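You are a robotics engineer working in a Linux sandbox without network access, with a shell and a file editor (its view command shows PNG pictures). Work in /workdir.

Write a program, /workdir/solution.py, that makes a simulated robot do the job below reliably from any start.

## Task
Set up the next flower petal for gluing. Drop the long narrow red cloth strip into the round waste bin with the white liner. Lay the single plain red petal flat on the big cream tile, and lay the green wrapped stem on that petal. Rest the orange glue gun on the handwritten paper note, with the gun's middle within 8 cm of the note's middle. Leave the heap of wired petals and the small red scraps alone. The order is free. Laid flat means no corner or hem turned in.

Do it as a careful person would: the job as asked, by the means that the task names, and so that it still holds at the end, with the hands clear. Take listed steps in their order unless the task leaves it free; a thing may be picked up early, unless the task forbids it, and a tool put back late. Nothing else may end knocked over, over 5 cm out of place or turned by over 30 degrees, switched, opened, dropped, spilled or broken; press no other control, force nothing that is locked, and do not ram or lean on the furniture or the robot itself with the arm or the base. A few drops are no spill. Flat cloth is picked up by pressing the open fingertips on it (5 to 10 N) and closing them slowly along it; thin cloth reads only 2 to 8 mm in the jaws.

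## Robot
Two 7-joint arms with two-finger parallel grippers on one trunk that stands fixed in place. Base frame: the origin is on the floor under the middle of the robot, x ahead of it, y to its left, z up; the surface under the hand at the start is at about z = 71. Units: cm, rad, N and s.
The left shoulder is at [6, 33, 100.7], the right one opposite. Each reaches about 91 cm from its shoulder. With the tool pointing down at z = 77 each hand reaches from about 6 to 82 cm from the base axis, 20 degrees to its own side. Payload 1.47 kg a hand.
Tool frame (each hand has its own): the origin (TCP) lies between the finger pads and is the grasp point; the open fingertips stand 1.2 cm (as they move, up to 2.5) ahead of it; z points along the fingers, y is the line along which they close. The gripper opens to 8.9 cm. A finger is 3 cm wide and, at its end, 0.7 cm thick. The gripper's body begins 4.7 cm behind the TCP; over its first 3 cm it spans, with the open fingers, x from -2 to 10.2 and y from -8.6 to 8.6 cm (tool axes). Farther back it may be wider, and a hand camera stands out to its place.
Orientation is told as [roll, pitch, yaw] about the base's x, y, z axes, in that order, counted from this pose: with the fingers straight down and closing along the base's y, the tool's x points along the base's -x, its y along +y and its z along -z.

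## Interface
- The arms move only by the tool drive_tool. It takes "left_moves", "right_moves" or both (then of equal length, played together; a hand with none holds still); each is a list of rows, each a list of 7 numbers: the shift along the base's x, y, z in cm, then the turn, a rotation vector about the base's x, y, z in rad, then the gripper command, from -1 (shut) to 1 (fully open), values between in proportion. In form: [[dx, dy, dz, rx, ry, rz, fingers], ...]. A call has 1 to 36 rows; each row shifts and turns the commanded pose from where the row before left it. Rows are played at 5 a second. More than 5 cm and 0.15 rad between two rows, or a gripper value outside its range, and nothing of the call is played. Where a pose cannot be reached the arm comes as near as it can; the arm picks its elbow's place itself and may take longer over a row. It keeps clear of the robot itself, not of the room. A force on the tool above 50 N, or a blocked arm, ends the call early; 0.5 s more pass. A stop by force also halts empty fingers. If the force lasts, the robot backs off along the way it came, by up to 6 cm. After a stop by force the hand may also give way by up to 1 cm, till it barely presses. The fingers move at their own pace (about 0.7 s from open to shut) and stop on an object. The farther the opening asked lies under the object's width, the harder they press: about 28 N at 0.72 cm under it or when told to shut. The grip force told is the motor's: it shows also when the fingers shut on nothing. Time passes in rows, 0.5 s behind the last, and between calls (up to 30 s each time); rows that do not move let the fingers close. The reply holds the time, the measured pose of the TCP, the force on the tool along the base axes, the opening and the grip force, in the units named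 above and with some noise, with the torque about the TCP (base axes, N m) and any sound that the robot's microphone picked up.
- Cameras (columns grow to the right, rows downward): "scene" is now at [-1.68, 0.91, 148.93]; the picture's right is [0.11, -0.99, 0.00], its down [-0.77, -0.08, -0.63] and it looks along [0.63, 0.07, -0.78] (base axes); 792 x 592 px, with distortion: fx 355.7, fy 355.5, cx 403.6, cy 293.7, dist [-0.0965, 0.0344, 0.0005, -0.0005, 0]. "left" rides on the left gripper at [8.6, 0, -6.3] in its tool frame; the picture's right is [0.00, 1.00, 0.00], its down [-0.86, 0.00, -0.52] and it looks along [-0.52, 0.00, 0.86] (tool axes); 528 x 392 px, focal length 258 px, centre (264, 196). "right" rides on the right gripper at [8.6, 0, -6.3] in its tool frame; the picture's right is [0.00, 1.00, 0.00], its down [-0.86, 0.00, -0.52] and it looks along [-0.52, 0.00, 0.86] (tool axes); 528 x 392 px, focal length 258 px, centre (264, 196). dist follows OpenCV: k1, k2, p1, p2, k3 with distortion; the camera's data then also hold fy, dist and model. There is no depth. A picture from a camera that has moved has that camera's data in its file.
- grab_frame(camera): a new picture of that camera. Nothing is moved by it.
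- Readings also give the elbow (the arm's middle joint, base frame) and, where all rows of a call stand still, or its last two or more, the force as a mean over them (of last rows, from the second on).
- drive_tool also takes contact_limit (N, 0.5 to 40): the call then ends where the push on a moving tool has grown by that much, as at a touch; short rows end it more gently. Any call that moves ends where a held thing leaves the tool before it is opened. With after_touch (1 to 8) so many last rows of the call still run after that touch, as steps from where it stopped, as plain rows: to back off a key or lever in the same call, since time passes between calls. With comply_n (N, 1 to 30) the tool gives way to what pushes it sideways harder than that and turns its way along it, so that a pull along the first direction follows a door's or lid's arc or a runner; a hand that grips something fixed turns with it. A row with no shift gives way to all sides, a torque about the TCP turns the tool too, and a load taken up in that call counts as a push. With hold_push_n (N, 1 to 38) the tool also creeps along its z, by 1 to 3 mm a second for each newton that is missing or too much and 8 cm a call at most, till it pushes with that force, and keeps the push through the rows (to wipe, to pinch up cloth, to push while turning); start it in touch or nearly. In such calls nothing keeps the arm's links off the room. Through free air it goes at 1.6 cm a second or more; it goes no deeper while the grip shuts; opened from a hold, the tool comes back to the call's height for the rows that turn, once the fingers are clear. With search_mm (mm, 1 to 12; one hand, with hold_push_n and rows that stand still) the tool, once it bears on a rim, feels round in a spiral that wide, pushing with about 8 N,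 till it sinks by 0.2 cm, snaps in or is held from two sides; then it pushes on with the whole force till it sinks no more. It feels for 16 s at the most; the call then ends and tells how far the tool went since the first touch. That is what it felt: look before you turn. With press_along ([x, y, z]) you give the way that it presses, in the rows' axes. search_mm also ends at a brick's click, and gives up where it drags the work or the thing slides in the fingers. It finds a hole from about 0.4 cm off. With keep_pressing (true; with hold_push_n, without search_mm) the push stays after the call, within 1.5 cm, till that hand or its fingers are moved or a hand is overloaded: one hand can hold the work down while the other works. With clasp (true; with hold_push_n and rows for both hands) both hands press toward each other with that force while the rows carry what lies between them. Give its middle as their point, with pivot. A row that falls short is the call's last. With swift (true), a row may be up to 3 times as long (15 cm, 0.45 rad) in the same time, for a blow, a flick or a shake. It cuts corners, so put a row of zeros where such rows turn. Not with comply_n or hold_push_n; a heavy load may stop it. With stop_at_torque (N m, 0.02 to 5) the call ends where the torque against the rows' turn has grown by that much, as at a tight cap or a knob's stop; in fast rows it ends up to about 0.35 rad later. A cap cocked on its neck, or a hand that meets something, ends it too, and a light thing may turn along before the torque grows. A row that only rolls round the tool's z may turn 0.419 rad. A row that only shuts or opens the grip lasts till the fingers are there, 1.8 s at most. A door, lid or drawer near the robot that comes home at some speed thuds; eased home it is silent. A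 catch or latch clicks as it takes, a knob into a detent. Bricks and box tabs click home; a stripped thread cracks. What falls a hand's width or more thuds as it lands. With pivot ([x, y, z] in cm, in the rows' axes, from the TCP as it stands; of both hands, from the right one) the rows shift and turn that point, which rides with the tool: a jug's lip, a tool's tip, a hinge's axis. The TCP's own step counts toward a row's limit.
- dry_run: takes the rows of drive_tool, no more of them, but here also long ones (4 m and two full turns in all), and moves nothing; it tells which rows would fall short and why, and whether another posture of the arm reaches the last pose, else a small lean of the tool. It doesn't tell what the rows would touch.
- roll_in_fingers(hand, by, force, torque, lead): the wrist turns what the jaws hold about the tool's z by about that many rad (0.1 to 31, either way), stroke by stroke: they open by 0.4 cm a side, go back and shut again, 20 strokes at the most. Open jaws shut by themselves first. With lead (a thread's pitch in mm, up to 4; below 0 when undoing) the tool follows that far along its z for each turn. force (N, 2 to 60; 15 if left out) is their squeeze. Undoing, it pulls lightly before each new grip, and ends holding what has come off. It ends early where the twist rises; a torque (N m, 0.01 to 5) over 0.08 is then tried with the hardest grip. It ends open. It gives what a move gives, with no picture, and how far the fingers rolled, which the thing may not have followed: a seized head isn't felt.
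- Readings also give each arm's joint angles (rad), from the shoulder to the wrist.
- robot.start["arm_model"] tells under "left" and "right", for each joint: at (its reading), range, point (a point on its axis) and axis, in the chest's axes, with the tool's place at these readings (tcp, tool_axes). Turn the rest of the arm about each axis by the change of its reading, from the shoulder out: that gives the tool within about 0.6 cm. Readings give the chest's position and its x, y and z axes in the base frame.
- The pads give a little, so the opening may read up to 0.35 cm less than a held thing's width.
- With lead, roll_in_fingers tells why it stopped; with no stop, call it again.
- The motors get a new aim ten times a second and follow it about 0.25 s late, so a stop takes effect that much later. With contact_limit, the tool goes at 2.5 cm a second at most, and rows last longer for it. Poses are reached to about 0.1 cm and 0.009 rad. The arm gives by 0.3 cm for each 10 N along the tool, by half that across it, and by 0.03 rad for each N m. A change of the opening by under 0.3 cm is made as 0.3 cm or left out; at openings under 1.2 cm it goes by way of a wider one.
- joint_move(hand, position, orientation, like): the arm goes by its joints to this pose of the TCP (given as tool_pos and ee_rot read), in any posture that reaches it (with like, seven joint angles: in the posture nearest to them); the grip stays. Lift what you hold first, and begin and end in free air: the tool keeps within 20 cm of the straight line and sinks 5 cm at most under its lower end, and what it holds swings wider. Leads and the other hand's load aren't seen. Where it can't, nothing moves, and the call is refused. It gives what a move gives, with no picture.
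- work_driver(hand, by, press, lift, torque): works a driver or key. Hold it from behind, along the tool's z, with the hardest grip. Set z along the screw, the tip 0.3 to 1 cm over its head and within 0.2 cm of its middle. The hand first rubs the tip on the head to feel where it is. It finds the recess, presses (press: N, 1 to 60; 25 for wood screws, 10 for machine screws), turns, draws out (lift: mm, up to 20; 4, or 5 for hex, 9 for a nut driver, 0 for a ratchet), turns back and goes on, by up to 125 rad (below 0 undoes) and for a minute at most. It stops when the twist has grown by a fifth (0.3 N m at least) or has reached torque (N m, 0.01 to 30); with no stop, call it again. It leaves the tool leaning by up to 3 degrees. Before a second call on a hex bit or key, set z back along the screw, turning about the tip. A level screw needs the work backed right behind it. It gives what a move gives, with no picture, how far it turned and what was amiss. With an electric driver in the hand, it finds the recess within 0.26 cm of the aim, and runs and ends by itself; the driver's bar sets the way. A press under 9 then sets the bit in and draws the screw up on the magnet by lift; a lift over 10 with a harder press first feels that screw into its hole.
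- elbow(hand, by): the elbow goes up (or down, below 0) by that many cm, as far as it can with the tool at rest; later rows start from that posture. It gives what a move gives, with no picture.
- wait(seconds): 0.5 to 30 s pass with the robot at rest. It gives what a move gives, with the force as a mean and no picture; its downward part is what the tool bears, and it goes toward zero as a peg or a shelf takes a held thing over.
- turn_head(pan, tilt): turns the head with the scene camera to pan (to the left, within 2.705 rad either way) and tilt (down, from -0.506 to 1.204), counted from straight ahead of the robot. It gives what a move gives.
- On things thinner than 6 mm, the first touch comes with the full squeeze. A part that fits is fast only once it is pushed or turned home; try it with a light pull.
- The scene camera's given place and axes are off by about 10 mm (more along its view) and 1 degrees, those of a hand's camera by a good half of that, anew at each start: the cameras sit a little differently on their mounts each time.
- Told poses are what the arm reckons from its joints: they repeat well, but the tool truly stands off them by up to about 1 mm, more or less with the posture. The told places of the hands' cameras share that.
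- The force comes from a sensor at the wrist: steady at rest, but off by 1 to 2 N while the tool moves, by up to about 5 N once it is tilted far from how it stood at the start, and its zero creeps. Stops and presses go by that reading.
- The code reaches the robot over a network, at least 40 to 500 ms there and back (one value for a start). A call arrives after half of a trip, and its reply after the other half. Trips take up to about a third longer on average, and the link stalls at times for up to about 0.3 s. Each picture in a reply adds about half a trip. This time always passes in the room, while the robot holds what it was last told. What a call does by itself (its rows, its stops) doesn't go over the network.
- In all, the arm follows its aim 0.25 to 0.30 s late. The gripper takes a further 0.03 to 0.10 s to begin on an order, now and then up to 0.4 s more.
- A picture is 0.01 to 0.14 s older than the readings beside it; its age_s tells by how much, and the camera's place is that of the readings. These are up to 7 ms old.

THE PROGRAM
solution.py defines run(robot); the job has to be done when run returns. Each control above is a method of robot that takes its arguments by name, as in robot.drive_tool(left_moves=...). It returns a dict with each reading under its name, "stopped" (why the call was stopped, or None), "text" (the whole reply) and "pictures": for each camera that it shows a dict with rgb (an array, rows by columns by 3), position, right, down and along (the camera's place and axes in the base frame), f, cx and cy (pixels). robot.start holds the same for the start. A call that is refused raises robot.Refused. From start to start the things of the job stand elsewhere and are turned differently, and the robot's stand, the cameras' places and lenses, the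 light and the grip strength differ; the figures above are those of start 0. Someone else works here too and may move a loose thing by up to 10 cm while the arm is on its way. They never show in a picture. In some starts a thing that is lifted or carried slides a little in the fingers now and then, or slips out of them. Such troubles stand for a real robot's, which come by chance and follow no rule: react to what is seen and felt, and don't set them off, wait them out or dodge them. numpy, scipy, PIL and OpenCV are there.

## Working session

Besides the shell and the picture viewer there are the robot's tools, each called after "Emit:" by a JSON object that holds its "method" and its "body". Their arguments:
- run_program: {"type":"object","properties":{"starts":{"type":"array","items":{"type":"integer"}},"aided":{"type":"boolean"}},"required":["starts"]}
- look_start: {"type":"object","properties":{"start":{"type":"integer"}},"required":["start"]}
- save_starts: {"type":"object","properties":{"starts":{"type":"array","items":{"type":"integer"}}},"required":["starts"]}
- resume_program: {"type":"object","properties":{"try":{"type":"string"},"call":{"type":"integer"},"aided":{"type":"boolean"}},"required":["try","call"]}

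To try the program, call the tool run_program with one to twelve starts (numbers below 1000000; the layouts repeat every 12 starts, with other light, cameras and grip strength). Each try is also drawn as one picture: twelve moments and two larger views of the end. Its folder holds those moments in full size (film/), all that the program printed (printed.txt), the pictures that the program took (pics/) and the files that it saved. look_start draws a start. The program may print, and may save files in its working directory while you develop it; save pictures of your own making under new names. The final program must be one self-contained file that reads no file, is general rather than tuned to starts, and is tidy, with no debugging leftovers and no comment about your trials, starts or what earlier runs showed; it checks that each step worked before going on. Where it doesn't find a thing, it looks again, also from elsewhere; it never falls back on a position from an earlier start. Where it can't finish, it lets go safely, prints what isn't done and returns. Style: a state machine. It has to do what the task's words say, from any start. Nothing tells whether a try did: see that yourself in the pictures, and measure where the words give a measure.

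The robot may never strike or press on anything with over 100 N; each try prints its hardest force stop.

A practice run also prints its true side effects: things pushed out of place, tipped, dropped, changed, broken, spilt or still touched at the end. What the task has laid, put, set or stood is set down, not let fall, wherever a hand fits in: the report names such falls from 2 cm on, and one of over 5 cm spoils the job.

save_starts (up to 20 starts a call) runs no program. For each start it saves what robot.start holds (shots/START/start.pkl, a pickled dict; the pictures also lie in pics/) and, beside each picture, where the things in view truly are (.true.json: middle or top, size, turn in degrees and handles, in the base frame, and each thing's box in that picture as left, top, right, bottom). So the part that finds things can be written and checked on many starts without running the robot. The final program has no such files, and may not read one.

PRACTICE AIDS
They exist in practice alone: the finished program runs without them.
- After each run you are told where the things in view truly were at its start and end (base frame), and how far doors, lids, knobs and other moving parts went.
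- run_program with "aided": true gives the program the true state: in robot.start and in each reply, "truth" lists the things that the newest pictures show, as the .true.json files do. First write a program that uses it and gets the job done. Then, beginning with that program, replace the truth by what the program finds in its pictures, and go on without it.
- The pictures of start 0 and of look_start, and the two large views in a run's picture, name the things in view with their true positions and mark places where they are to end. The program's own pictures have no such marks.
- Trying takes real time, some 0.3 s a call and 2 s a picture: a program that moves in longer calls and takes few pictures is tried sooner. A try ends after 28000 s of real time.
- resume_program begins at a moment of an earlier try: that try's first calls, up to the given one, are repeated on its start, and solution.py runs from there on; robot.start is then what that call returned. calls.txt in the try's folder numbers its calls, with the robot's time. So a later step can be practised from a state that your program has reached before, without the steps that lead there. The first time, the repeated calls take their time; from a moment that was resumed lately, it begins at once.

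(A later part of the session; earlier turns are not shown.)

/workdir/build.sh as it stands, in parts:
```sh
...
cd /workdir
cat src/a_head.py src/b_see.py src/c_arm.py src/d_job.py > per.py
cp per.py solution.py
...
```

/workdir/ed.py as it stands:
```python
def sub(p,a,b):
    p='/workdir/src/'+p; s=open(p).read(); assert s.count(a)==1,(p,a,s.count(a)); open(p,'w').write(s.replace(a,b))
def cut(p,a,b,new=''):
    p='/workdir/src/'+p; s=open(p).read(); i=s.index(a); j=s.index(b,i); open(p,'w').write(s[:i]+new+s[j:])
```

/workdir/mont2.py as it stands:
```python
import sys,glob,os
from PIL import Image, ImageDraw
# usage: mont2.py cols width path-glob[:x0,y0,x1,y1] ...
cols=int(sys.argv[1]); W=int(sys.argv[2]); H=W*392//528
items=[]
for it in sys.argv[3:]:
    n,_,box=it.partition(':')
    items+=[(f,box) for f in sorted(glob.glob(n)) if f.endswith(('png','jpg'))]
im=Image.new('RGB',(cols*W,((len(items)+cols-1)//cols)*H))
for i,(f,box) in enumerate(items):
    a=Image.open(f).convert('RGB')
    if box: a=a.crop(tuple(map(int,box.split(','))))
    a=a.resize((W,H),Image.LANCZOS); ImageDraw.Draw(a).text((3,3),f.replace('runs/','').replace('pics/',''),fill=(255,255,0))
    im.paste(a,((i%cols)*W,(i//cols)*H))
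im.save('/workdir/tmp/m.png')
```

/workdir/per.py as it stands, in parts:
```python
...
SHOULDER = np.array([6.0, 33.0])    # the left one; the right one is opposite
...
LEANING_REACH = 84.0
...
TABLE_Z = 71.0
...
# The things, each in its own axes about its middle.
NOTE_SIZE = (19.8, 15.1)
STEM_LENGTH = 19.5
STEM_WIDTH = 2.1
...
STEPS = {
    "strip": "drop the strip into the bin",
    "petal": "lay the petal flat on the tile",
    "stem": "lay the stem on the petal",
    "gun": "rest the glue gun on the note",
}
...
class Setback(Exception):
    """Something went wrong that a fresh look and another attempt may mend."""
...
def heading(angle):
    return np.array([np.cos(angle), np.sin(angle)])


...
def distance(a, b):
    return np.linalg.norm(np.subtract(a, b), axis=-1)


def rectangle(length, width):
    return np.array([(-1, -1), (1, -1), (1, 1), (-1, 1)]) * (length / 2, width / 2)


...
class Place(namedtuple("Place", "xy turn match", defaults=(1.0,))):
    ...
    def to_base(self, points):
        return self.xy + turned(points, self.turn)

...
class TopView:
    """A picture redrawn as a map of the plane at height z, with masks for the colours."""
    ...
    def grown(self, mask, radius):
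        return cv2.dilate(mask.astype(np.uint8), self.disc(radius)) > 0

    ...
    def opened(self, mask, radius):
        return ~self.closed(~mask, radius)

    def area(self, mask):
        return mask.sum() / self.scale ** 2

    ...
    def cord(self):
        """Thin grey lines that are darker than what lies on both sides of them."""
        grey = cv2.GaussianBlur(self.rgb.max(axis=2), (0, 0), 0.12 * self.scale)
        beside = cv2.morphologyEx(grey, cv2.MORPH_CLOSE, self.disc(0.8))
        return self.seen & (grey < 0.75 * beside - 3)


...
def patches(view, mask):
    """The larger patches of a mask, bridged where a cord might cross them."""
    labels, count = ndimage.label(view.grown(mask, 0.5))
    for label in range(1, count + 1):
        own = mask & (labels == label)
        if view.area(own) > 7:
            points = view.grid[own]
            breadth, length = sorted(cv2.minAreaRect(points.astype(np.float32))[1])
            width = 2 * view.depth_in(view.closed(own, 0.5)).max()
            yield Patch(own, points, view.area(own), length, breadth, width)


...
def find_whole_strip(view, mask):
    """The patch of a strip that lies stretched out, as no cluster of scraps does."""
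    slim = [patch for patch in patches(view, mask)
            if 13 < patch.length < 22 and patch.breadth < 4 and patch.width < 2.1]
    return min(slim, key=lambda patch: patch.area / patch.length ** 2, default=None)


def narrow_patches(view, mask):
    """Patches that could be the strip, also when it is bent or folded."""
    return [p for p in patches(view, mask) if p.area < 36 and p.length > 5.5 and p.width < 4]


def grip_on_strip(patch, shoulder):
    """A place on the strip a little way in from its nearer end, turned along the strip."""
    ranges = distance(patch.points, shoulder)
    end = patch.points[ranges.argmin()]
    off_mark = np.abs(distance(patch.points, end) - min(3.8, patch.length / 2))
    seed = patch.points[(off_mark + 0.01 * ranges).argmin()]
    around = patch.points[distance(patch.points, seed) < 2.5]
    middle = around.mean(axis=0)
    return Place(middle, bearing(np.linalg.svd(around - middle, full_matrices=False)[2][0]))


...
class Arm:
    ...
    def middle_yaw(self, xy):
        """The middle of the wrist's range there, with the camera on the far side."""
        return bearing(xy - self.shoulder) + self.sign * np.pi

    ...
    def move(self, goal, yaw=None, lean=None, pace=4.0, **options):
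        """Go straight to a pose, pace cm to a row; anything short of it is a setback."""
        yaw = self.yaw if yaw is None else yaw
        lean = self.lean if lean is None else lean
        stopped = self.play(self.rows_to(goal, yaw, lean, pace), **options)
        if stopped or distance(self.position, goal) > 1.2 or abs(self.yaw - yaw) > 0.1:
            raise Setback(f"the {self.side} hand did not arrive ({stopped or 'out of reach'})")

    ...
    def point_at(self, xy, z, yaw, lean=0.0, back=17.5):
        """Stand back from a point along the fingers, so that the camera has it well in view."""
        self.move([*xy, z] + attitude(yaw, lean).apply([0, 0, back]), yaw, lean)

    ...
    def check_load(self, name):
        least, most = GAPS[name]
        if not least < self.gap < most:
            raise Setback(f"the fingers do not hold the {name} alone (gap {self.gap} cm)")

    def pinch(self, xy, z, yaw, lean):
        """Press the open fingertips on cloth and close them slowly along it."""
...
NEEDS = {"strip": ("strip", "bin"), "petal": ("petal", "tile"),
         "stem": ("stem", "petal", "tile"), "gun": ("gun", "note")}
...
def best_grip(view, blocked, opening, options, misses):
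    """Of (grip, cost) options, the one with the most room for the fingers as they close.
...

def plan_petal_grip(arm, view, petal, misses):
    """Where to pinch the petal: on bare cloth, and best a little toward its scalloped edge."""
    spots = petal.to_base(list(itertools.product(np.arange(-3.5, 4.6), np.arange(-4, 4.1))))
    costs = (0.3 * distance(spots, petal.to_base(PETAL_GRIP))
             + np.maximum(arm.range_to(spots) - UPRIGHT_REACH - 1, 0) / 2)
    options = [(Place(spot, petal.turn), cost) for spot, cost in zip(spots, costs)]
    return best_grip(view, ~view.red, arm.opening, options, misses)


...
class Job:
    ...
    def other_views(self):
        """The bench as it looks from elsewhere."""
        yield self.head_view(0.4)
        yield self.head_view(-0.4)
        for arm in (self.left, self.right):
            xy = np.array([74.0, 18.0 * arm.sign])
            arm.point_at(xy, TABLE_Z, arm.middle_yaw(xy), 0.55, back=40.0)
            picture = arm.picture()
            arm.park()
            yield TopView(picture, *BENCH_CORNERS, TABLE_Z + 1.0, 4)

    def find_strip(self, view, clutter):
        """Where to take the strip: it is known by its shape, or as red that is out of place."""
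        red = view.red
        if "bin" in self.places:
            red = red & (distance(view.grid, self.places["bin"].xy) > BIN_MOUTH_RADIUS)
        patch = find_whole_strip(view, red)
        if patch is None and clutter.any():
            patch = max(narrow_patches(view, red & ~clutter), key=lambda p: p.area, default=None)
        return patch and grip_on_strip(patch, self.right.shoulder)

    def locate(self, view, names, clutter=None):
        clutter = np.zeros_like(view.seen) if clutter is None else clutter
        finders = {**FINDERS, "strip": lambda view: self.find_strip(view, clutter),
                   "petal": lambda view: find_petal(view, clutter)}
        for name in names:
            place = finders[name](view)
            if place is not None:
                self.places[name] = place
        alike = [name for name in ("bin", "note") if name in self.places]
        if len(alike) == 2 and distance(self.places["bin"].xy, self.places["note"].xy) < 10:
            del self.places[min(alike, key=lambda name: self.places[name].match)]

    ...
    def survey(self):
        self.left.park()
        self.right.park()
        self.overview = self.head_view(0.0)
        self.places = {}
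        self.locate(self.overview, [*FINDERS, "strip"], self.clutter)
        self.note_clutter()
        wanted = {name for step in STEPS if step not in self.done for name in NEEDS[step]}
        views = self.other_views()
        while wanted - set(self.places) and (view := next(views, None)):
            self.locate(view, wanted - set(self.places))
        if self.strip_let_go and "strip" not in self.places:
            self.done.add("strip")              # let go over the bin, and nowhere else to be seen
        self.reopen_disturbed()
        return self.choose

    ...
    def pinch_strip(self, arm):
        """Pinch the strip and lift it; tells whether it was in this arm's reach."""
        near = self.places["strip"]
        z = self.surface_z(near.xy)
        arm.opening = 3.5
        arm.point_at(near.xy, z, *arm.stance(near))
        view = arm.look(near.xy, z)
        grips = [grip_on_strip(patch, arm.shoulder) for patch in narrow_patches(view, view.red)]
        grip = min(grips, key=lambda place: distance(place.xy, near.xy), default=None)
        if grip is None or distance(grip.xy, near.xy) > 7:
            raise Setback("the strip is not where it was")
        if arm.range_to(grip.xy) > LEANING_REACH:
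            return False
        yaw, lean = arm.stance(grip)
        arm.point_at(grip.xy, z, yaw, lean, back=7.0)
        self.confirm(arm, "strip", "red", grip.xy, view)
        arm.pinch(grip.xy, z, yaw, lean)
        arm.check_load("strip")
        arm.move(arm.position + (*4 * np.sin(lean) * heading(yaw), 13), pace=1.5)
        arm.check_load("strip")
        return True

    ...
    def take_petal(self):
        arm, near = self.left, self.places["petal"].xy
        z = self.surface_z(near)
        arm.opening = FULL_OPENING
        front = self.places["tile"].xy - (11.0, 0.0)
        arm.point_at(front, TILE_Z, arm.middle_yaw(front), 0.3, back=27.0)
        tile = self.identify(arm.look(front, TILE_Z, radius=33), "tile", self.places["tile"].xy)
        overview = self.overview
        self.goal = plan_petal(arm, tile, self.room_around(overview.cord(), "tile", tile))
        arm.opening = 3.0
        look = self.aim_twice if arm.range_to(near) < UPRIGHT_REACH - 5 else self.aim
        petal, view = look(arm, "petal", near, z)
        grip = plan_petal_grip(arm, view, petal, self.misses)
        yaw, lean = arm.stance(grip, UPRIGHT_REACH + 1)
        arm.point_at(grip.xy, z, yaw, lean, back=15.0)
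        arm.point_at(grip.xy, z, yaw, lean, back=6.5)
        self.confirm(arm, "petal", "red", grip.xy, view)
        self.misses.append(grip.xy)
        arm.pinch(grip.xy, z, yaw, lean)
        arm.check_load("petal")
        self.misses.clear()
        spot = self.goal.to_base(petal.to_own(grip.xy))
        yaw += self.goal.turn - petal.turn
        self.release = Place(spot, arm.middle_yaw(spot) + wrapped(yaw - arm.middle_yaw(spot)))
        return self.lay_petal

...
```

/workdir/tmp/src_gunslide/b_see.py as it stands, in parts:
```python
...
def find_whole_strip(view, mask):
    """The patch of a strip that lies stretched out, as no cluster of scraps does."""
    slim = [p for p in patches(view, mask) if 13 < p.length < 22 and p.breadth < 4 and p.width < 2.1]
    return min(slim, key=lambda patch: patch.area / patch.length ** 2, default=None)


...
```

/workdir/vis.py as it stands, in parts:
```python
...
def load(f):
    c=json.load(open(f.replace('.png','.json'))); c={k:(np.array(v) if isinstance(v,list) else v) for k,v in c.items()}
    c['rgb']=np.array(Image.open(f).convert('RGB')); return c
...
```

```bash
cd /workdir && grep -nE "locate False|survey|Setback|STOP|truth cloth|truth plain" runs/026_start6/log.txt | cut -c1-260 | head -50; echo; grep -nE "locate False|survey|STOP|truth cloth s|truth plain|pinch" runs/026_start3/log.txt | cut -c1-260 | head -40
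```

```text
4:[ 11  21.3] locate False ['stem=[39.4, 10.4] 23 m0.78 err[1.1, 1.6]', 'tile=[83.8, 23.2] 0 m0.96 err[-0.0, 1.2]', 'strip=[74.8, 13.0] 15 m1.00 err[-4.3, -0.2]', 'bin=[70.9, -27.0] -5 m0.77 err[-0.3, 2.2]']
5:[ 14  28.7] locate False ['stem=[39.4, 10.4] 23 m0.78 err[1.1, 1.6]', 'tile=[83.8, 23.2] 0 m0.96 err[-0.0, 1.2]', 'strip=[74.8, 13.0] 15 m1.00 err[-4.3, -0.2]', 'bin=[70.9, -27.0] -5 m0.77 err[-0.3, 2.2]']
6:[ 14  28.7] survey [] note:0.86 petal:0.93 stem:0.78 tile:0.96 strip:1.00 bin:0.77
16:[ 30  64.6]    truth cloth strip [79.0, 12.4, 72.9] -> [75.4, 11.0, 82.4] -96 None 0.75 85.4
19:[ 31  69.1]    truth cloth strip [75.4, 11.0, 82.4] -> [66.0, 4.7, 73.3] -45 None 0.52 74.3
20:[ 31  69.1]    STOP emulated slip of strip at [67.57, 5.02, 87.75]
24:[ 42  84.9] locate False ['stem=[39.6, 10.4] 24 m0.80 err[1.3, 1.6]', 'tile=[83.8, 23.1] 0 m0.94 err[-0.0, 1.1]', 'bin=[70.8, -27.1] 2 m0.74 err[-0.4, 2.1]']
25:[ 45  91.9] locate False ['stem=[39.6, 10.4] 24 m0.80 err[1.3, 1.6]', 'tile=[83.8, 23.1] 0 m0.94 err[-0.0, 1.1]', 'bin=[70.8, -27.1] 2 m0.74 err[-0.4, 2.1]', 'strip=[61.5, 5.0] 176 m1.00 err[-4.5, 0.3]']
26:[ 45  91.9] survey [] note:0.86 petal:0.93 stem:0.80 tile:0.94 bin:0.74 strip:1.00
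34:[ 64 122.5] locate False ['stem=[39.5, 10.4] 24 m0.79 err[1.2, 1.6]', 'tile=[83.7, 23.1] 0 m0.95 err[-0.1, 1.1]', 'bin=[70.9, -27.1] 0 m0.78 err[-0.3, 2.1]']
35:[ 67 130.0] locate False ['stem=[39.5, 10.4] 24 m0.79 err[1.2, 1.6]', 'tile=[83.7, 23.1] 0 m0.95 err[-0.1, 1.1]', 'bin=[70.9, -27.1] 0 m0.78 err[-0.3, 2.1]', 'strip=[61.0, 5.2] 175 m1.00 err[-5.0, 0.5]']
36:[ 67 130.0] survey [] note:0.86 petal:0.93 stem:0.79 tile:0.95 bin:0.78 strip:1.00
44:[ 86 159.3] locate False ['stem=[39.5, 10.4] 24 m0.79 err[1.2, 1.6]', 'tile=[83.8, 23.1] 0 m0.95 err[-0.0, 1.1]', 'bin=[70.9, -27.1] -0 m0.77 err[-0.3, 2.1]']
45:[ 89 167.0] locate False ['stem=[39.5, 10.4] 24 m0.79 err[1.2, 1.6]', 'tile=[83.8, 23.1] 0 m0.95 err[-0.0, 1.1]', 'bin=[70.9, -27.1] -0 m0.77 err[-0.3, 2.1]', 'strip=[61.3, 4.9] 176 m1.00 err[-4.7, 0.2]']
46:[ 89 167.0] survey [] note:0.86 petal:0.93 stem:0.79 tile:0.95 bin:0.77 strip:1.00
54:[108 196.9] locate False ['stem=[39.6, 10.4] 23 m0.78 err[1.3, 1.6]', 'tile=[83.8, 23.1] 0 m0.94 err[-0.0, 1.1]']
55:[111 204.6] locate False ['stem=[39.6, 10.4] 23 m0.78 err[1.3, 1.6]', 'tile=[83.8, 23.1] 0 m0.94 err[-0.0, 1.1]', 'strip=[61.3, 5.0] 176 m1.00 err[-4.7, 0.3]', 'bin=[70.6, -28.9] 2 m0.77 err[-0.6, 0.3]']
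56:[111 204.6] survey [] note:0.86 petal:0.93 stem:0.78 tile:0.94 strip:1.00 bin:0.77
64:[130 235.9] locate False ['stem=[39.4, 10.3] 24 m0.78 err[1.1, 1.5]', 'tile=[83.8, 23.1] 0 m0.95 err[-0.0, 1.1]']
65:[133 243.3] locate False ['stem=[39.4, 10.3] 24 m0.78 err[1.1, 1.5]', 'tile=[83.8, 23.1] 0 m0.95 err[-0.0, 1.1]', 'strip=[61.3, 5.0] 176 m1.00 err[-4.7, 0.3]', 'bin=[70.6, -29.0] 4 m0.77 err[-0.6, 0.2]']
66:[133 243.3] survey [] note:0.86 petal:0.92 stem:0.78 tile:0.95 strip:1.00 bin:0.77
74:[152 272.7] locate False ['stem=[39.5, 10.4] 23 m0.79 err[1.2, 1.6]', 'tile=[83.7, 23.2] 0 m0.95 err[-0.1, 1.2]', 'bin=[70.9, -27.1] -0 m0.77 err[-0.3, 2.1]']
75:[155 280.3] locate False ['stem=[39.5, 10.4] 23 m0.79 err[1.2, 1.6]', 'tile=[83.7, 23.2] 0 m0.95 err[-0.1, 1.2]', 'bin=[70.9, -27.1] -0 m0.77 err[-0.3, 2.1]', 'strip=[61.3, 5.0] 176 m1.00 err[-4.7, 0.3]']
76:[155 280.3] survey [] note:0.86 petal:0.93 stem:0.79 tile:0.95 bin:0.77 strip:1.00
84:[174 310.5] locate False ['stem=[39.6, 10.4] 24 m0.78 err[1.3, 1.6]', 'tile=[83.7, 23.2] 0 m0.95 err[-0.1, 1.2]', 'bin=[70.9, -27.0] -5 m0.76 err[-0.3, 2.2]']
85:[177 318.0] locate False ['stem=[39.6, 10.4] 24 m0.78 err[1.3, 1.6]', 'tile=[83.7, 23.2] 0 m0.95 err[-0.1, 1.2]', 'bin=[70.9, -27.0] -5 m0.76 err[-0.3, 2.2]', 'strip=[61.3, 5.0] 175 m1.00 err[-4.7, 0.3]']
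86:[177 318.0] survey [] note:0.86 petal:0.93 stem:0.78 tile:0.95 bin:0.76 strip:1.00
94:[196 348.7] locate False ['stem=[39.5, 10.4] 24 m0.81 err[1.2, 1.6]', 'tile=[83.7, 23.2] 0 m0.95 err[-0.1, 1.2]', 'bin=[70.8, -27.0] 2 m0.76 err[-0.4, 2.2]']
95:[199 356.4] locate False ['stem=[39.5, 10.4] 24 m0.81 err[1.2, 1.6]', 'tile=[83.7, 23.2] 0 m0.95 err[-0.1, 1.2]', 'bin=[70.8, -27.0] 2 m0.76 err[-0.4, 2.2]', 'strip=[61.3, 5.0] -4 m1.00 err[-4.7, 0.3]']
96:[199 356.4] survey [] note:0.86 petal:0.93 stem:0.81 tile:0.95 bin:0.76 strip:1.00
105:[215 391.3]    truth plain petal [41.0, 30.0, 71.1] -> [41.3, 30.0, 72.2] -6 None 0.81 76.5
109:[216 393.2]    truth plain petal [41.3, 30.0, 72.2] -> [41.0, 30.1, 80.1] -2 None 0.66 83.1
112:[217 396.8]    truth plain petal [41.0, 30.1, 80.1] -> [71.1, 31.9, 80.1] 92 None 0.59 83.1
115:[218 402.1]    truth plain petal [71.1, 31.9, 80.1] -> [75.2, 31.8, 73.7] 87 None 0.92 75.9
116:[218 402.1]    STOP emulated slip of petal at [74.79, 34.97, 77.2]
117:[219 413.1]    truth plain petal [75.2, 31.8, 73.7] -> [46.2, 29.9, 73.2] 11 None 0.86 75.8
118:[220 415.8]    truth plain petal [46.2, 29.9, 73.2] -> [40.9, 29.9, 73.2] -4 None 0.86 75.8
119:[221 420.3]    truth plain petal [40.9, 29.9, 73.2] -> [41.0, 29.9, 71.5] -4 None 0.95 73.1
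121:[224 426.5]    truth plain petal [41.1, 29.8, 71.6] -> [40.8, 28.3, 71.2] -1 None 1.0 72.3
125:[236 444.7] locate False ['stem=[70.3, 62.1] 5 m0.65 err[32.0, 53.3]', 'tile=[83.6, 22.4] 0 m0.94 err[-0.2, 0.4]']
126:[239 451.8] locate False ['stem=[70.3, 62.1] 5 m0.65 err[32.0, 53.3]', 'tile=[83.6, 22.4] 0 m0.94 err[-0.2, 0.4]', 'strip=[61.3, 5.0] 176 m1.00 err[-4.7, 0.3]', 'bin=[70.6, -29.0] 4 m0.78 err[-0.6, 0.2]']
127:[239 451.8] survey [] note:0.86 petal:0.86 stem:0.65 tile:0.94 strip:1.00 bin:0.78
139:[256 485.0]    truth plain petal [41.2, 28.2, 71.8] -> [40.9, 28.3, 79.9] 4 None 0.71 83.0
142:[257 488.3]    truth plain petal [40.9, 28.3, 79.9] -> [71.2, 31.1, 79.7] 85 None 0.65 83.3
145:[258 490.7]    truth plain petal [71.2, 31.1, 79.7] -> [75.4, 31.4, 73.8] 83 None 0.83 76.0
150:[266 509.3]    truth plain petal [75.9, 31.2, 72.9] -> [73.7, 31.2, 72.9] 87 None 1.0 73.5
157:[285 541.6] locate False ['stem=[39.2, 9.5] 24 m0.78 err[0.9, 0.7]', 'tile=[83.6, 22.1] 0 m0.89 err[-0.2, 0.1]', 'bin=[70.9, -28.4] 4 m0.76 err[-0.3, 0.8]']
158:[288 548.4] locate False ['stem=[39.2, 9.5] 24 m0.78 err[0.9, 0.7]', 'tile=[83.6, 22.1] 0 m0.89 err[-0.2, 0.1]', 'bin=[70.9, -28.4] 4 m0.76 err[-0.3, 0.8]', 'strip=[61.3, 5.0] -4 m1.00 err[-4.7, 0.3]']
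159:[288 548.4] survey ['petal'] note:0.86 petal:0.88 stem:0.78 tile:0.89 bin:0.76 strip:1.00
173:[300 577.3]    STOP emulated slip of stem at [53.66, 17.63, 77.98]

4:[ 11  22.2] locate False ['tile=[73.9, 17.4] 0 m0.88 err[0.1, 0.4]', 'stem=[57.3, 47.6] 77 m0.59 err[33.3, 59.7]', 'strip=[65.0, 7.4] 15 m1.00 err[-4.1, -0.8]']
5:[ 14  30.2] locate False ['tile=[73.9, 17.4] 0 m0.88 err[0.1, 0.4]', 'stem=[57.3, 47.6] 77 m0.59 err[33.3, 59.7]', 'strip=[65.0, 7.4] 15 m1.00 err[-4.1, -0.8]', 'bin=[61.2, -33.3] 7 m0.70 err[0.0, 0.9]']
6:[ 14  30.2] survey [] note:0.88 petal:0.91 tile:0.88 stem:0.59 strip:1.00 bin:0.70
13:[ 29  59.0]    truth cloth strip [69.1, 8.2, 72.9] -> [68.8, 7.1, 72.8] -94 None 1.0 73.5
14:[ 29  59.0] pinch None right p[65.4, 7.8, 75.4] yaw-2.73 lean0.14 gap0.17 gf24.6 F[-0.7, 0.9, 6.8]
17:[ 30  61.6]    truth cloth strip [68.8, 7.1, 72.8] -> [66.7, 7.0, 82.2] -109 None 0.63 85.9
20:[ 31  67.4]    truth cloth strip [66.7, 7.0, 82.2] -> [51.8, -6.3, 72.2] -86 None 1.0 72.6
21:[ 31  67.4]    STOP emulated slip of strip at [53.66, -6.11, 87.94]
25:[ 42  84.5] locate False ['tile=[73.9, 17.4] 0 m0.88 err[0.1, 0.4]', 'stem=[57.5, 47.7] 77 m0.59 err[33.5, 59.8]', 'strip=[49.7, -5.4] 8 m1.00 err[-2.1, 0.8]']
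26:[ 45  92.0] locate False ['tile=[73.9, 17.4] 0 m0.88 err[0.1, 0.4]', 'stem=[57.5, 47.7] 77 m0.59 err[33.5, 59.8]', 'strip=[49.7, -5.4] 8 m1.00 err[-2.1, 0.8]', 'bin=[61.2, -33.8] 1 m0.73 err[-0.0, 0.4]']
27:[ 45  92.0] survey [] note:0.88 petal:0.91 tile:0.88 stem:0.59 strip:1.00 bin:0.73
33:[ 57 112.0]    STOP stopped in row 4 (right hand): the force on the tool changed by as much as was asked; the commanded pose now lies on the row's line, as far along as t
37:[ 68 129.9] locate False ['tile=[73.9, 17.4] 0 m0.88 err[0.1, 0.4]', 'stem=[57.4, 47.7] 77 m0.60 err[33.4, 59.8]', 'strip=[49.9, -5.5] 10 m1.00 err[-1.8, 0.8]']
38:[ 71 137.9] locate False ['tile=[73.9, 17.4] 0 m0.88 err[0.1, 0.4]', 'stem=[57.4, 47.7] 77 m0.60 err[33.4, 59.8]', 'strip=[49.9, -5.5] 10 m1.00 err[-1.8, 0.8]', 'bin=[61.0, -33.8] 1 m0.72 err[-0.2, 0.4]']
39:[ 71 137.9] survey [] note:0.88 petal:0.91 tile:0.88 stem:0.60 strip:1.00 bin:0.72
46:[ 86 164.5] pinch None right p[47.8, -6.4, 74.9] yaw-2.83 lean0.00 gap0.0 gf23.1 F[0.1, -0.5, 0.9]
51:[ 98 184.4] locate False ['tile=[73.9, 17.4] 0 m0.88 err[0.1, 0.4]', 'stem=[57.3, 47.5] 77 m0.59 err[33.3, 59.6]', 'strip=[48.7, -8.2] 30 m1.00 err[-3.1, -0.8]']
52:[101 192.7] locate False ['tile=[73.9, 17.4] 0 m0.88 err[0.1, 0.4]', 'stem=[57.3, 47.5] 77 m0.59 err[33.3, 59.6]', 'strip=[48.7, -8.2] 30 m1.00 err[-3.1, -0.8]', 'bin=[61.1, -33.8] 1 m0.74 err[-0.1, 0.4]']
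53:[101 192.7] survey [] note:0.88 petal:0.91 tile:0.88 stem:0.59 strip:1.00 bin:0.74
60:[116 223.1]    truth cloth strip [51.8, -7.5, 72.2] -> [52.1, -9.1, 72.6] -94 None 0.84 73.4
61:[116 223.1] pinch None right p[47.1, -9.7, 73.5] yaw-2.57 lean0.00 gap0.11 gf27.8 F[0.2, -0.3, 6.8]
64:[117 225.6]    truth cloth strip [52.1, -9.1, 72.6] -> [50.7, -11.2, 82.8] -111 None 0.63 85.7
67:[118 229.2]    truth cloth strip [50.7, -11.2, 82.8] -> [61.2, -37.2, 84.4] -141 None 0.59 87.7
70:[119 231.5]    truth cloth strip [61.2, -37.2, 84.4] -> [61.5, -37.0, 73.0] -148 None 0.58 76.3
73:[120 233.8]    truth cloth strip [61.5, -37.0, 73.0] -> [59.3, -36.5, 52.6] 88 None 0.91 56.0
77:[133 256.8] locate False ['tile=[73.9, 17.4] -0 m0.89 err[0.1, 0.4]', 'stem=[57.6, 47.9] 77 m0.59 err[33.6, 60.0]']
78:[136 264.9] locate False ['tile=[73.9, 17.4] -0 m0.89 err[0.1, 0.4]', 'stem=[57.6, 47.9] 77 m0.59 err[33.6, 60.0]']
79:[136 264.9] survey ['strip'] note:0.88 petal:0.91 tile:0.89 stem:0.59
88:[152 305.4] pinch None left p[34.2, 25.0, 73.6] yaw3.12 lean0.01 gap0.2 gf27.6 F[0.8, -0.2, 4.6]
91:[153 307.5]    truth plain petal [31.1, 25.0, 72.0] -> [30.8, 25.1, 80.5] -6 None 0.7 84.1
94:[154 314.5]    truth plain petal [30.8, 25.1, 80.5] -> [65.2, 24.0, 73.3] -20 None 0.97 75.1
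95:[154 314.5]    STOP emulated slip of petal at [67.6, 23.73, 83.73]
99:[166 333.3] locate False ['tile=[73.8, 16.8] 1 m0.93 err[0.0, -0.2]', 'stem=[57.5, 34.0] 77 m0.60 err[33.5, 46.1]']
100:[169 341.1] locate False ['tile=[73.8, 16.8] 1 m0.93 err[0.0, -0.2]', 'stem=[57.5, 34.0] 77 m0.60 err[33.5, 46.1]']
101:[169 341.1] survey ['strip'] note:0.88 petal:0.56 tile:0.93 stem:0.60
105:[181 361.5] locate False ['tile=[73.9, 16.9] -0 m0.93 err[0.1, -0.1]', 'stem=[57.6, 35.9] 77 m0.61 err[33.6, 48.0]']
106:[184 369.1] locate False ['tile=[73.9, 16.9] -0 m0.93 err[0.1, -0.1]', 'stem=[57.6, 35.9] 77 m0.61 err[33.6, 48.0]']
107:[184 369.1] survey ['strip'] note:0.88 petal:0.56 tile:0.93 stem:0.61
111:[196 388.9] locate False ['tile=[73.8, 16.7] 0 m0.92 err[0.0, -0.3]', 'stem=[57.8, 36.1] 77 m0.60 err[33.8, 48.2]']
112:[199 396.3] locate False ['tile=[73.8, 16.7] 0 m0.92 err[0.0, -0.3]', 'stem=[57.8, 36.1] 77 m0.60 err[33.8, 48.2]']
```

```bash
cd /workdir && sed -n 26,34p runs/026_start6/log.txt | cut -c1-200; ls runs/026_start6/pics | grep png | sed -n 14,30p | tr '\n' ' '
```

```text
[ 45  91.9] survey [] note:0.86 petal:0.93 stem:0.80 tile:0.94 bin:0.74 strip:1.00
[ 47  95.8] sight bin=[70.8, -28.6] 0 m0.81 err[-0.4, 0.6]
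[ 49  98.2] sight bin=[70.9, -29.0] -1 m0.85 err[-0.3, 0.2]
[ 52 104.7] sight bin=[70.9, -29.2] 1 m0.83 err[-0.3, 0.0]
[ 52 104.7] aim_twice bin=[70.9, -29.1] 1 m0.83 err[-0.3, 0.1] shift[0.59, 0.18, 0.0]
[ 57 112.4] locate True []
[ 59 114.8] locate True []
[ 61 116.8] locate True []
[ 64 122.5] locate False ['stem=[39.5, 10.4] 24 m0.79 err[1.2, 1.6]', 'tile=[83.7, 23.1] 0 m0.95 err[-0.1, 1.1]', 'bin=[70.9, -27.1] 0 m0.78 err[-0.3, 2.1]']
048_scene.png 050_scene.png 052_scene.png 054_left.png 058_right.png 062_right.png 065_right.png 069_right.png 071_right.png 075_scene.png 077_scene.png 079_scene.png 081_left.png 085_right.png 088_right.png 091_right.png 094_right.png 
```

```bash
cd /workdir && python3 mont2.py 2 700 runs/026_start6/pics/071_right.png runs/026_start6/pics/075_scene.png:200,80,520,320 runs/026_start6/pics/058_right.png runs/026_start6/pics/054_left.png; cat t3.py; cat vis.py | head -40
```

```text
import sys,glob
from per import *
from vis import load
from PIL import Image
# t3.py z file... : top views + masks of hand pictures (no finger mask)
ims=[]
for f in sys.argv[2:]:
    c=load(f); z=float(sys.argv[1]); m=(c['position']+c['along']*(c['position'][2]-z)/-c['along'][2]*0.8)[:2]
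    v=TopView(c,m-20,m+20,z,8); a=np.clip(v.rgb,0,255).astype('u1')*v.seen[...,None]; m=np.zeros_like(a)
    m[v.coloured]=(60,60,160); m[v.pale]=(255,255,255); m[v.red]=(255,0,0); m[v.orange]=(255,160,0); m[v.green]=(0,200,0); m[v.cord()]=(255,0,255)
    o=lambda x: np.ascontiguousarray(x.transpose(1,0,2)[::-1,::-1][:320,:320])
    ims.append(np.vstack([o(a),o(m)]))
Image.fromarray(np.hstack(ims)).save('tmp/m.png')
import numpy as np, cv2, json
from PIL import Image
def load(f):
    c=json.load(open(f.replace('.png','.json'))); c={k:(np.array(v) if isinstance(v,list) else v) for k,v in c.items()}
    c['rgb']=np.array(Image.open(f).convert('RGB')); return c
def project(c,P):
    d=P-c['position']; z=d@c['along']; x=d@c['right']/z; y=d@c['down']/z
    if 'dist' in c:
        k1,k2,p1,p2,k3=c['dist']; r=x*x+y*y; s=1+r*(k1+r*(k2+r*k3))
        x,y=x*s+2*p1*x*y+p2*(r+2*x*x), y*s+p1*(r+2*y*y)+2*p2*x*y
    return c['cx']+c['f']*x, c['cy']+c.get('fy',c['f'])*y
```

View /workdir/tmp/m.png

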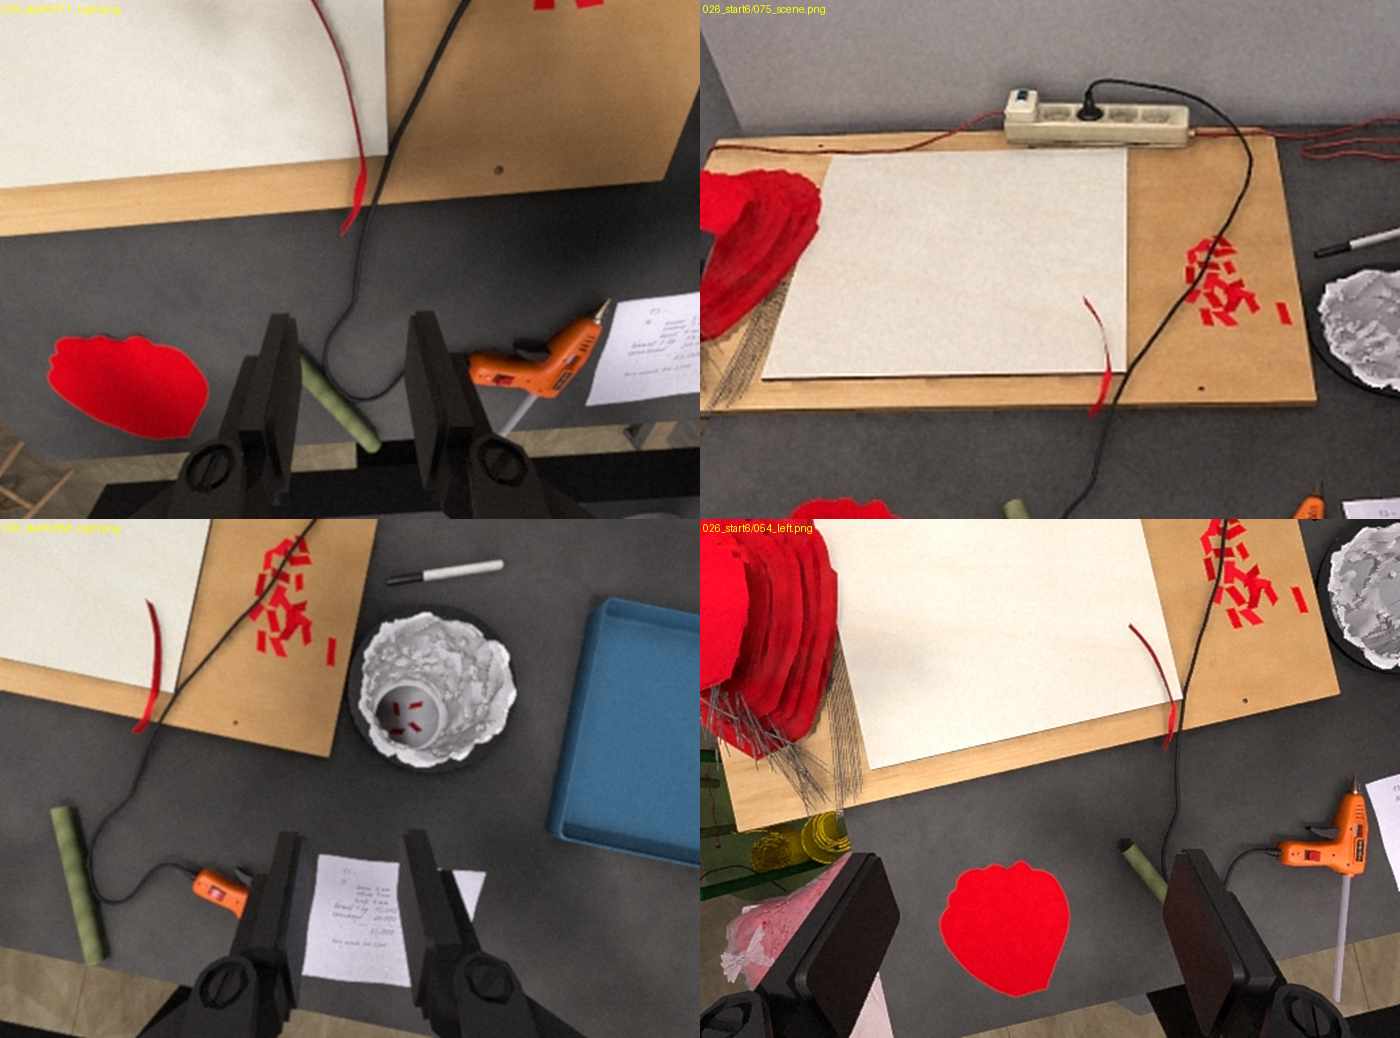

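```bash
cd /workdir && sed -n '160,260p' runs/026_start6/log.txt | grep -v locate | cut -c1-190 | head -70
```

```text
[290 552.5] sight petal=[73.3, 31.0] 95 m0.93 err[-0.2, -0.2]
[290 552.5] petal_fault None missing[0.1, 0.0, 0.0] red220 true open 1.0 top 73.4
[292 555.7] sight stem=[37.9, 8.6] 25 m0.77 err[-0.4, -0.2]
[292 555.7] plan_stem_grip along2.0 endNone
[295 559.5] changed_share 0.000
[297 563.6] feel_down_to False left p[39.7, 9.4, 74.0] yaw3.59 lean0.00 gap4.12 gf0.0 F[-0.3, 0.2, -0.4]
[298 565.4] grasp None left p[39.7, 9.5, 74.0] yaw3.59 lean0.01 gap1.84 gf28.2 F[0.3, 0.3, 1.2]
[298 565.4] check_load None left p[39.7, 9.5, 74.0] yaw3.59 lean0.01 gap1.84 gf28.2 F[0.3, 0.3, 1.2]
[298 565.4] check_load 
[299 566.9]    truth wrapped flower stem [38.3, 8.8, 72.1] -> [38.2, 8.7, 76.0] -154.0 9 None None
[299 566.9] check_load None left p[39.6, 9.4, 78.0] yaw3.59 lean0.01 gap1.84 gf27.8 F[0.2, -0.2, -0.6]
[299 566.9] check_load 
[300 577.3]    truth wrapped flower stem [38.2, 8.7, 76.0] -> [52.2, 18.1, 72.6] 160.0 17 None None
[300 577.3]    STOP emulated slip of stem at [53.66, 17.63, 77.98]
[315 602.4] survey ['petal'] note:0.86 petal:0.88 stem:0.81 tile:0.89 bin:0.77 strip:1.00
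[317 606.3] sight petal=[73.3, 31.0] 95 m0.93 err[-0.2, -0.2]
[317 606.3] petal_fault None missing[0.2, 0.0, 0.0] red220 true open 1.0 top 73.4
[319 608.3] sight stem=[52.2, 18.1] 160 m0.83 err[0.0, 0.0]
[319 608.3] plan_stem_grip along0.0 endNone
[322 610.7] changed_share 0.000
[324 615.0] feel_down_to False left p[52.2, 18.2, 74.0] yaw2.80 lean-0.00 gap4.08 gf0.1 F[0.1, 0.2, 0.0]
[325 616.9] grasp None left p[52.2, 18.2, 74.0] yaw2.80 lean-0.00 gap1.88 gf27.8 F[0.2, 0.4, 0.0]
[325 616.9] check_load None left p[52.2, 18.2, 74.0] yaw2.80 lean-0.00 gap1.88 gf27.8 F[0.2, 0.4, 0.0]
[325 616.9] check_load 
[326 618.7]    truth wrapped flower stem [52.2, 18.2, 72.6] -> [52.2, 18.1, 76.7] 160.0 17 None None
[326 618.7] check_load None left p[52.3, 18.1, 78.1] yaw2.80 lean-0.00 gap1.84 gf27.7 F[0.3, -0.2, -0.8]
[326 618.7] check_load 
[327 629.1]    truth wrapped flower stem [52.2, 18.1, 76.7] -> [73.4, 31.1, 76.4] 94.0 17 None None
[327 629.1] check_load None left p[73.4, 31.1, 77.8] yaw1.65 lean-0.00 gap1.84 gf27.5 F[0.5, 0.1, -0.6]
[327 629.1] check_load 
[328 629.1] changed_share 0.045
[329 633.9]    truth plain petal [73.5, 31.2, 72.9] -> [72.9, 32.0, 73.1] 83 None 1.0 74.2
[329 633.9]    truth wrapped flower stem [73.3, 31.1, 76.4] -> [73.4, 31.1, 74.2] 94.0 17 None None
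[329 633.9] feel_down_to True left p[73.4, 31.0, 75.6] yaw1.65 lean-0.01 gap1.84 gf28.1 F[0.3, 0.4, 1.0]
[334 642.0] sight petal=[72.1, 32.4] 88 m0.90 err[-0.2, -0.1]
[334 642.0] petal_fault the petal is not wholly on the tile missing[0.0, 0.0, 0.0] red184 true open 1.0 top 73.6
[347 664.0] survey [] note:0.86 petal:0.82 stem:0.79 tile:0.88 bin:0.75 strip:1.00
[349 668.3] sight stem=[74.0, 31.2] 95 m0.88 err[0.0, 0.2]
[349 668.3] plan_stem_grip along0.0 endNone
[352 672.8] changed_share 0.000
[354 677.7] feel_down_to True left p[74.0, 31.2, 75.2] yaw1.66 lean-0.00 gap4.12 gf0.1 F[0.5, 0.0, 0.2]
[356 680.3] grasp None left p[74.0, 31.2, 75.7] yaw1.66 lean0.00 gap1.96 gf27.6 F[0.2, 0.2, -0.4]
[356 680.3] check_load None left p[74.0, 31.2, 75.7] yaw1.66 lean0.00 gap1.96 gf27.6 F[0.2, 0.2, -0.4]
[356 680.3] check_load 
[357 681.5]    truth wrapped flower stem [74.0, 31.1, 73.9] -> [74.0, 31.0, 76.2] 95.0 48 None None
[357 681.5] check_load None left p[74.0, 31.2, 78.0] yaw1.66 lean0.00 gap1.96 gf27.8 F[0.3, 0.1, -0.9]
[357 681.5] check_load 
[358 692.7]    truth wrapped flower stem [74.0, 31.0, 76.2] -> [47.7, 28.0, 76.1] 90.0 48 None None
[358 692.7] check_load None left p[47.7, 28.1, 78.0] yaw1.57 lean-0.00 gap1.96 gf27.9 F[0.4, 0.0, -0.4]
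[358 692.7] check_load 
[359 697.2]    truth wrapped flower stem [47.7, 28.0, 76.1] -> [47.7, 28.0, 73.3] 90.0 48 None None
[360 700.0]    truth wrapped flower stem [47.7, 28.0, 73.3] -> [47.7, 27.9, 72.0] 90.0 48 None None
[360 700.0] feel_down_to True left p[47.7, 28.1, 73.9] yaw1.57 lean-0.00 gap1.96 gf27.9 F[-0.2, 0.1, 0.2]
[376 725.6] survey [] note:0.86 petal:0.86 stem:0.81 tile:0.88 bin:0.75 strip:1.00
[378 730.5] plan_petal [75.1, 30.7] turn90 margin11.5
[380 732.4] sight petal=[72.1, 32.2] 88 m0.92 err[-0.1, -0.3]
[380 732.4] plan_petal_grip [3.5, -0.0]
[383 737.0] changed_share 0.000
[385 741.4] feel_down_to True left p[72.2, 35.8, 75.3] yaw4.68 lean-0.00 gap3.04 gf0.1 F[0.2, 0.3, 0.2]
[387 745.7] pinch None left p[72.4, 35.7, 75.3] yaw4.68 lean0.01 gap0.2 gf28.2 F[-1.0, -0.8, 8.0]
[387 745.7] check_load None left p[72.4, 35.7, 75.3] yaw4.68 lean0.01 gap0.2 gf28.2 F[-1.0, -0.8, 8.0]
[387 745.7] check_load 
[388 748.3]    truth plain petal [72.6, 32.8, 73.6] -> [72.4, 32.5, 80.2] 89 None 0.77 83.2
[388 748.3] check_load None left p[72.2, 35.7, 82.9] yaw4.68 lean0.00 gap0.16 gf28.2 F[0.6, 0.4, -0.7]
[388 748.3] check_load 
[389 749.2]    truth plain petal [72.4, 32.5, 80.2] -> [71.4, 31.0, 80.9] 91 None 0.77 84.0
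[389 749.2] check_load None left p[71.1, 34.2, 83.7] yaw4.71 lean0.00 gap0.16 gf27.7 F[0.3, 0.0, -0.2]
[389 749.2] check_load 
[390 751.6]    truth plain petal [71.4, 31.0, 80.9] -> [75.5, 31.1, 74.2] 87 None 0.83 77.5
[390 751.6] check_load None left p[75.2, 34.2, 76.4] yaw4.71 lean-0.00 gap0.16 gf28.1 F[0.3, -0.1, -0.3]
```

```bash
cd /workdir && python3 - <<'E'
from ed import sub
sub('b_see.py','''    """The larger patches of a mask, bridged where a cord might cross them."""''','''    """The patches of a mask that are more than specks, bridged where a cord might cross them."""''')
sub('b_see.py','if view.area(own) > 7:','if view.area(own) > 2:')
sub('b_see.py','''    slim = [patch for patch in patches(view, mask)
            if 13 < patch.length < 22 and patch.breadth < 4 and patch.width < 2.1]''','''    slim = [p for p in patches(view, mask)
            if 13 < p.length < 22 and p.breadth < 4 and p.width < 2.1 and p.area > 7]''')
sub('b_see.py','''also when it is bent or folded."""''','''also when it is bent, folded or on its edge."""''')
sub('b_see.py','''def grip_on_strip(patch, shoulder):
    """A place on the strip a little way in from its nearer end, turned along the strip."""''','''def grip_on_strip(patch, shoulder, inset=STRIP_INSET):
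    """A place on the strip some way in from its nearer end, turned along the strip."""''')
sub('b_see.py','min(3.8, patch.length / 2))','min(inset, patch.length - 2.5))')
sub('a_head.py','''NOTE_SIZE = (19.8, 15.1)
''','''STRIP_INSET = 3.8                   # from its nearer end to where it is best pinched
NOTE_SIZE = (19.8, 15.1)
''')
sub('d_job.py','''def plan_petal_grip(arm''','''def plan_strip_grip(arm, view, near, misses):
    """Where to pinch the strip: in reach, and clear of the cord, of edges and of other things."""
    patch = min(narrow_patches(view, view.red), default=None,
                key=lambda patch: distance(grip_on_strip(patch, arm.shoulder).xy, near))
    if patch is None or distance(patch.points, near).min() > 6:
        raise Setback("the strip is not where it was")
    options = []
    for inset in STRIP_INSET + np.arange(-1, 11):
        grip = grip_on_strip(patch, arm.shoulder, inset)
        beyond = max(arm.range_to(grip.xy) - LEANING_REACH + 1, 0)
        options.append((grip, 0.2 * abs(inset - STRIP_INSET) + 3 * beyond))
    others = view.cord() | view.red | view.green | view.opened(view.orange, 0.4) 
    return best_grip(view, others & ~view.grown(patch.mask, 0.4), arm.opening, options, misses)


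def plan_petal_grip(arm''')
sub('d_job.py','''        grips = [grip_on_strip(patch, arm.shoulder) for patch in narrow_patches(view, view.red)]
        grip = min(grips, key=lambda place: distance(place.xy, near.xy), default=None)
        if grip is None or distance(grip.xy, near.xy) > 7:
            raise Setback("the strip is not where it was")
''','''        grip = plan_strip_grip(arm, view, near.xy, self.misses)
''')
sub('d_job.py','''        arm.pinch(grip.xy, z, yaw, lean)
        arm.check_load("strip")
        arm.move(arm.position + (*4 * np.sin(lean) * heading(yaw), 13), pace=1.5)
        arm.check_load("strip")
''','''        self.misses.append(grip.xy)
        arm.pinch(grip.xy, z, yaw, lean)
        arm.check_load("strip")
        arm.move(arm.position + (*4 * np.sin(lean) * heading(yaw), 13), pace=1.5)
        arm.check_load("strip")
        self.misses.clear()
''')
sub('d_job.py','''        for arm in (self.left, self.right):
            xy = np.array([74.0, 18.0 * arm.sign])
            arm.point_at(xy, TABLE_Z, arm.middle_yaw(xy), 0.55, back=40.0)
''','''        for (x, lean), arm in itertools.product(((74, 0.55), (52, 0.2)), (self.right, self.left)):
            xy = np.array([x, 17.0 * arm.sign])
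            arm.point_at(xy, TABLE_Z, arm.middle_yaw(xy), lean, back=38.0)
''')
sub('d_job.py','''            if place is not None:
                self.places[name] = place
''','''            if place and place.match >= self.places.get(name, place).match:
                self.places[name] = place
''')
sub('d_job.py','''        wanted = {name for step in STEPS if step not in self.done for name in NEEDS[step]}
        views = self.other_views()
        while wanted - set(self.places) and (view := next(views, None)):
            self.locate(view, wanted - set(self.places))
''','''        missing = {name for step in STEPS if step not in self.done for name in NEEDS[step]
                   if name not in self.places}
        views = self.other_views()
        while missing and (view := next(views, None)):
            self.locate(view, missing)
            missing -= {name for name, place in self.places.items() if place.match > 0.7}
''')
sub('d_job.py','''            patch = max(narrow_patches(view, red & ~clutter), key=lambda p: p.area, default=None)
''','''            stray = red & ~clutter & (view.grid[..., 0] < SHOULDER[0] + LEANING_REACH)
            patch = max(narrow_patches(view, stray), key=lambda patch: patch.area, default=None)
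''')
E
./build.sh; cat > t20.py <<'E'
import sys,glob
from per import *
from vis import load
from PIL import Image
# strip grip planning on close views: t20.py x y z file ...
class A:
    shoulder=SHOULDER*(1,-1); opening=3.5
    def range_to(s,xy): return distance(xy,s.shoulder)
ims=[]
args=sys.argv[1:]
for i in range(0,len(args),4):
    near=np.array([float(args[i]),float(args[i+1])]); z=float(args[i+2]); c=load(args[i+3])
    v=TopView(c,near-23,near+23,z,8)
    g=plan_strip_grip(A(),v,near,[]); print(g.xy,np.degrees(g.turn),A().range_to(g.xy))
    a=np.clip(v.rgb,0,255).astype('u1')*v.seen[...,None]; a[v.orange]=(255,160,0); a[v.cord()]=(255,0,255); a[v.red]=(255,0,0)
    a=np.ascontiguousarray(a); cv2.polylines(a,[((g.to_base(rectangle(3,4.9))-v.low)*8).astype(np.int32)],True,(0,255,0),1)
    ims.append(a.transpose(1,0,2)[::-1,::-1])
Image.fromarray(np.hstack(ims)).save('tmp/m.png')
E
ls runs/026_start3/pics | grep png | sed -n 8,40p | tr '\n' ' '; ls runs/026_start6/pics | grep png | sed -n 8,14p | tr '\n' ' '
```

```text
unused local contour in __init__
unused globals []
unused methods []
long lines []
017_right.png 021_right.png 023_right.png 027_right.png 030_right.png 032_right.png 048_scene.png 050_scene.png 052_scene.png 054_left.png 058_right.png 062_right.png 064_right.png 069_right.png 071_right.png 074_right.png 080_scene.png 082_scene.png 084_scene.png 086_left.png 090_right.png 093_right.png 096_right.png 099_right.png 102_right.png 104_right.png 114_scene.png 116_scene.png 118_scene.png 120_left.png 124_right.png 127_right.png 129_right.png 016_right.png 020_right.png 023_right.png 027_right.png 029_right.png 032_right.png 048_scene.png 
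```

```bash
cd /workdir && python3 t20.py 61.3 5 72.7 runs/026_start6/pics/071_right.png 49.7 -5.4 71 runs/026_start3/pics/071_right.png 74.8 13 72.7 runs/026_start6/pics/029_right.png 65 7.4 72.7 runs/026_start3/pics/030_right.png
```

```text
[61.41730769  4.35705128] 165.70936424376433 66.83283079709925
[46.10182927 -6.4152439 ] 18.215405652713347 48.11346970890923
[74.48377483 12.27069536] 15.541291109826599 82.09423411138872
[64.56023756  7.72494344] 14.630957549046352 71.32897336134609
```

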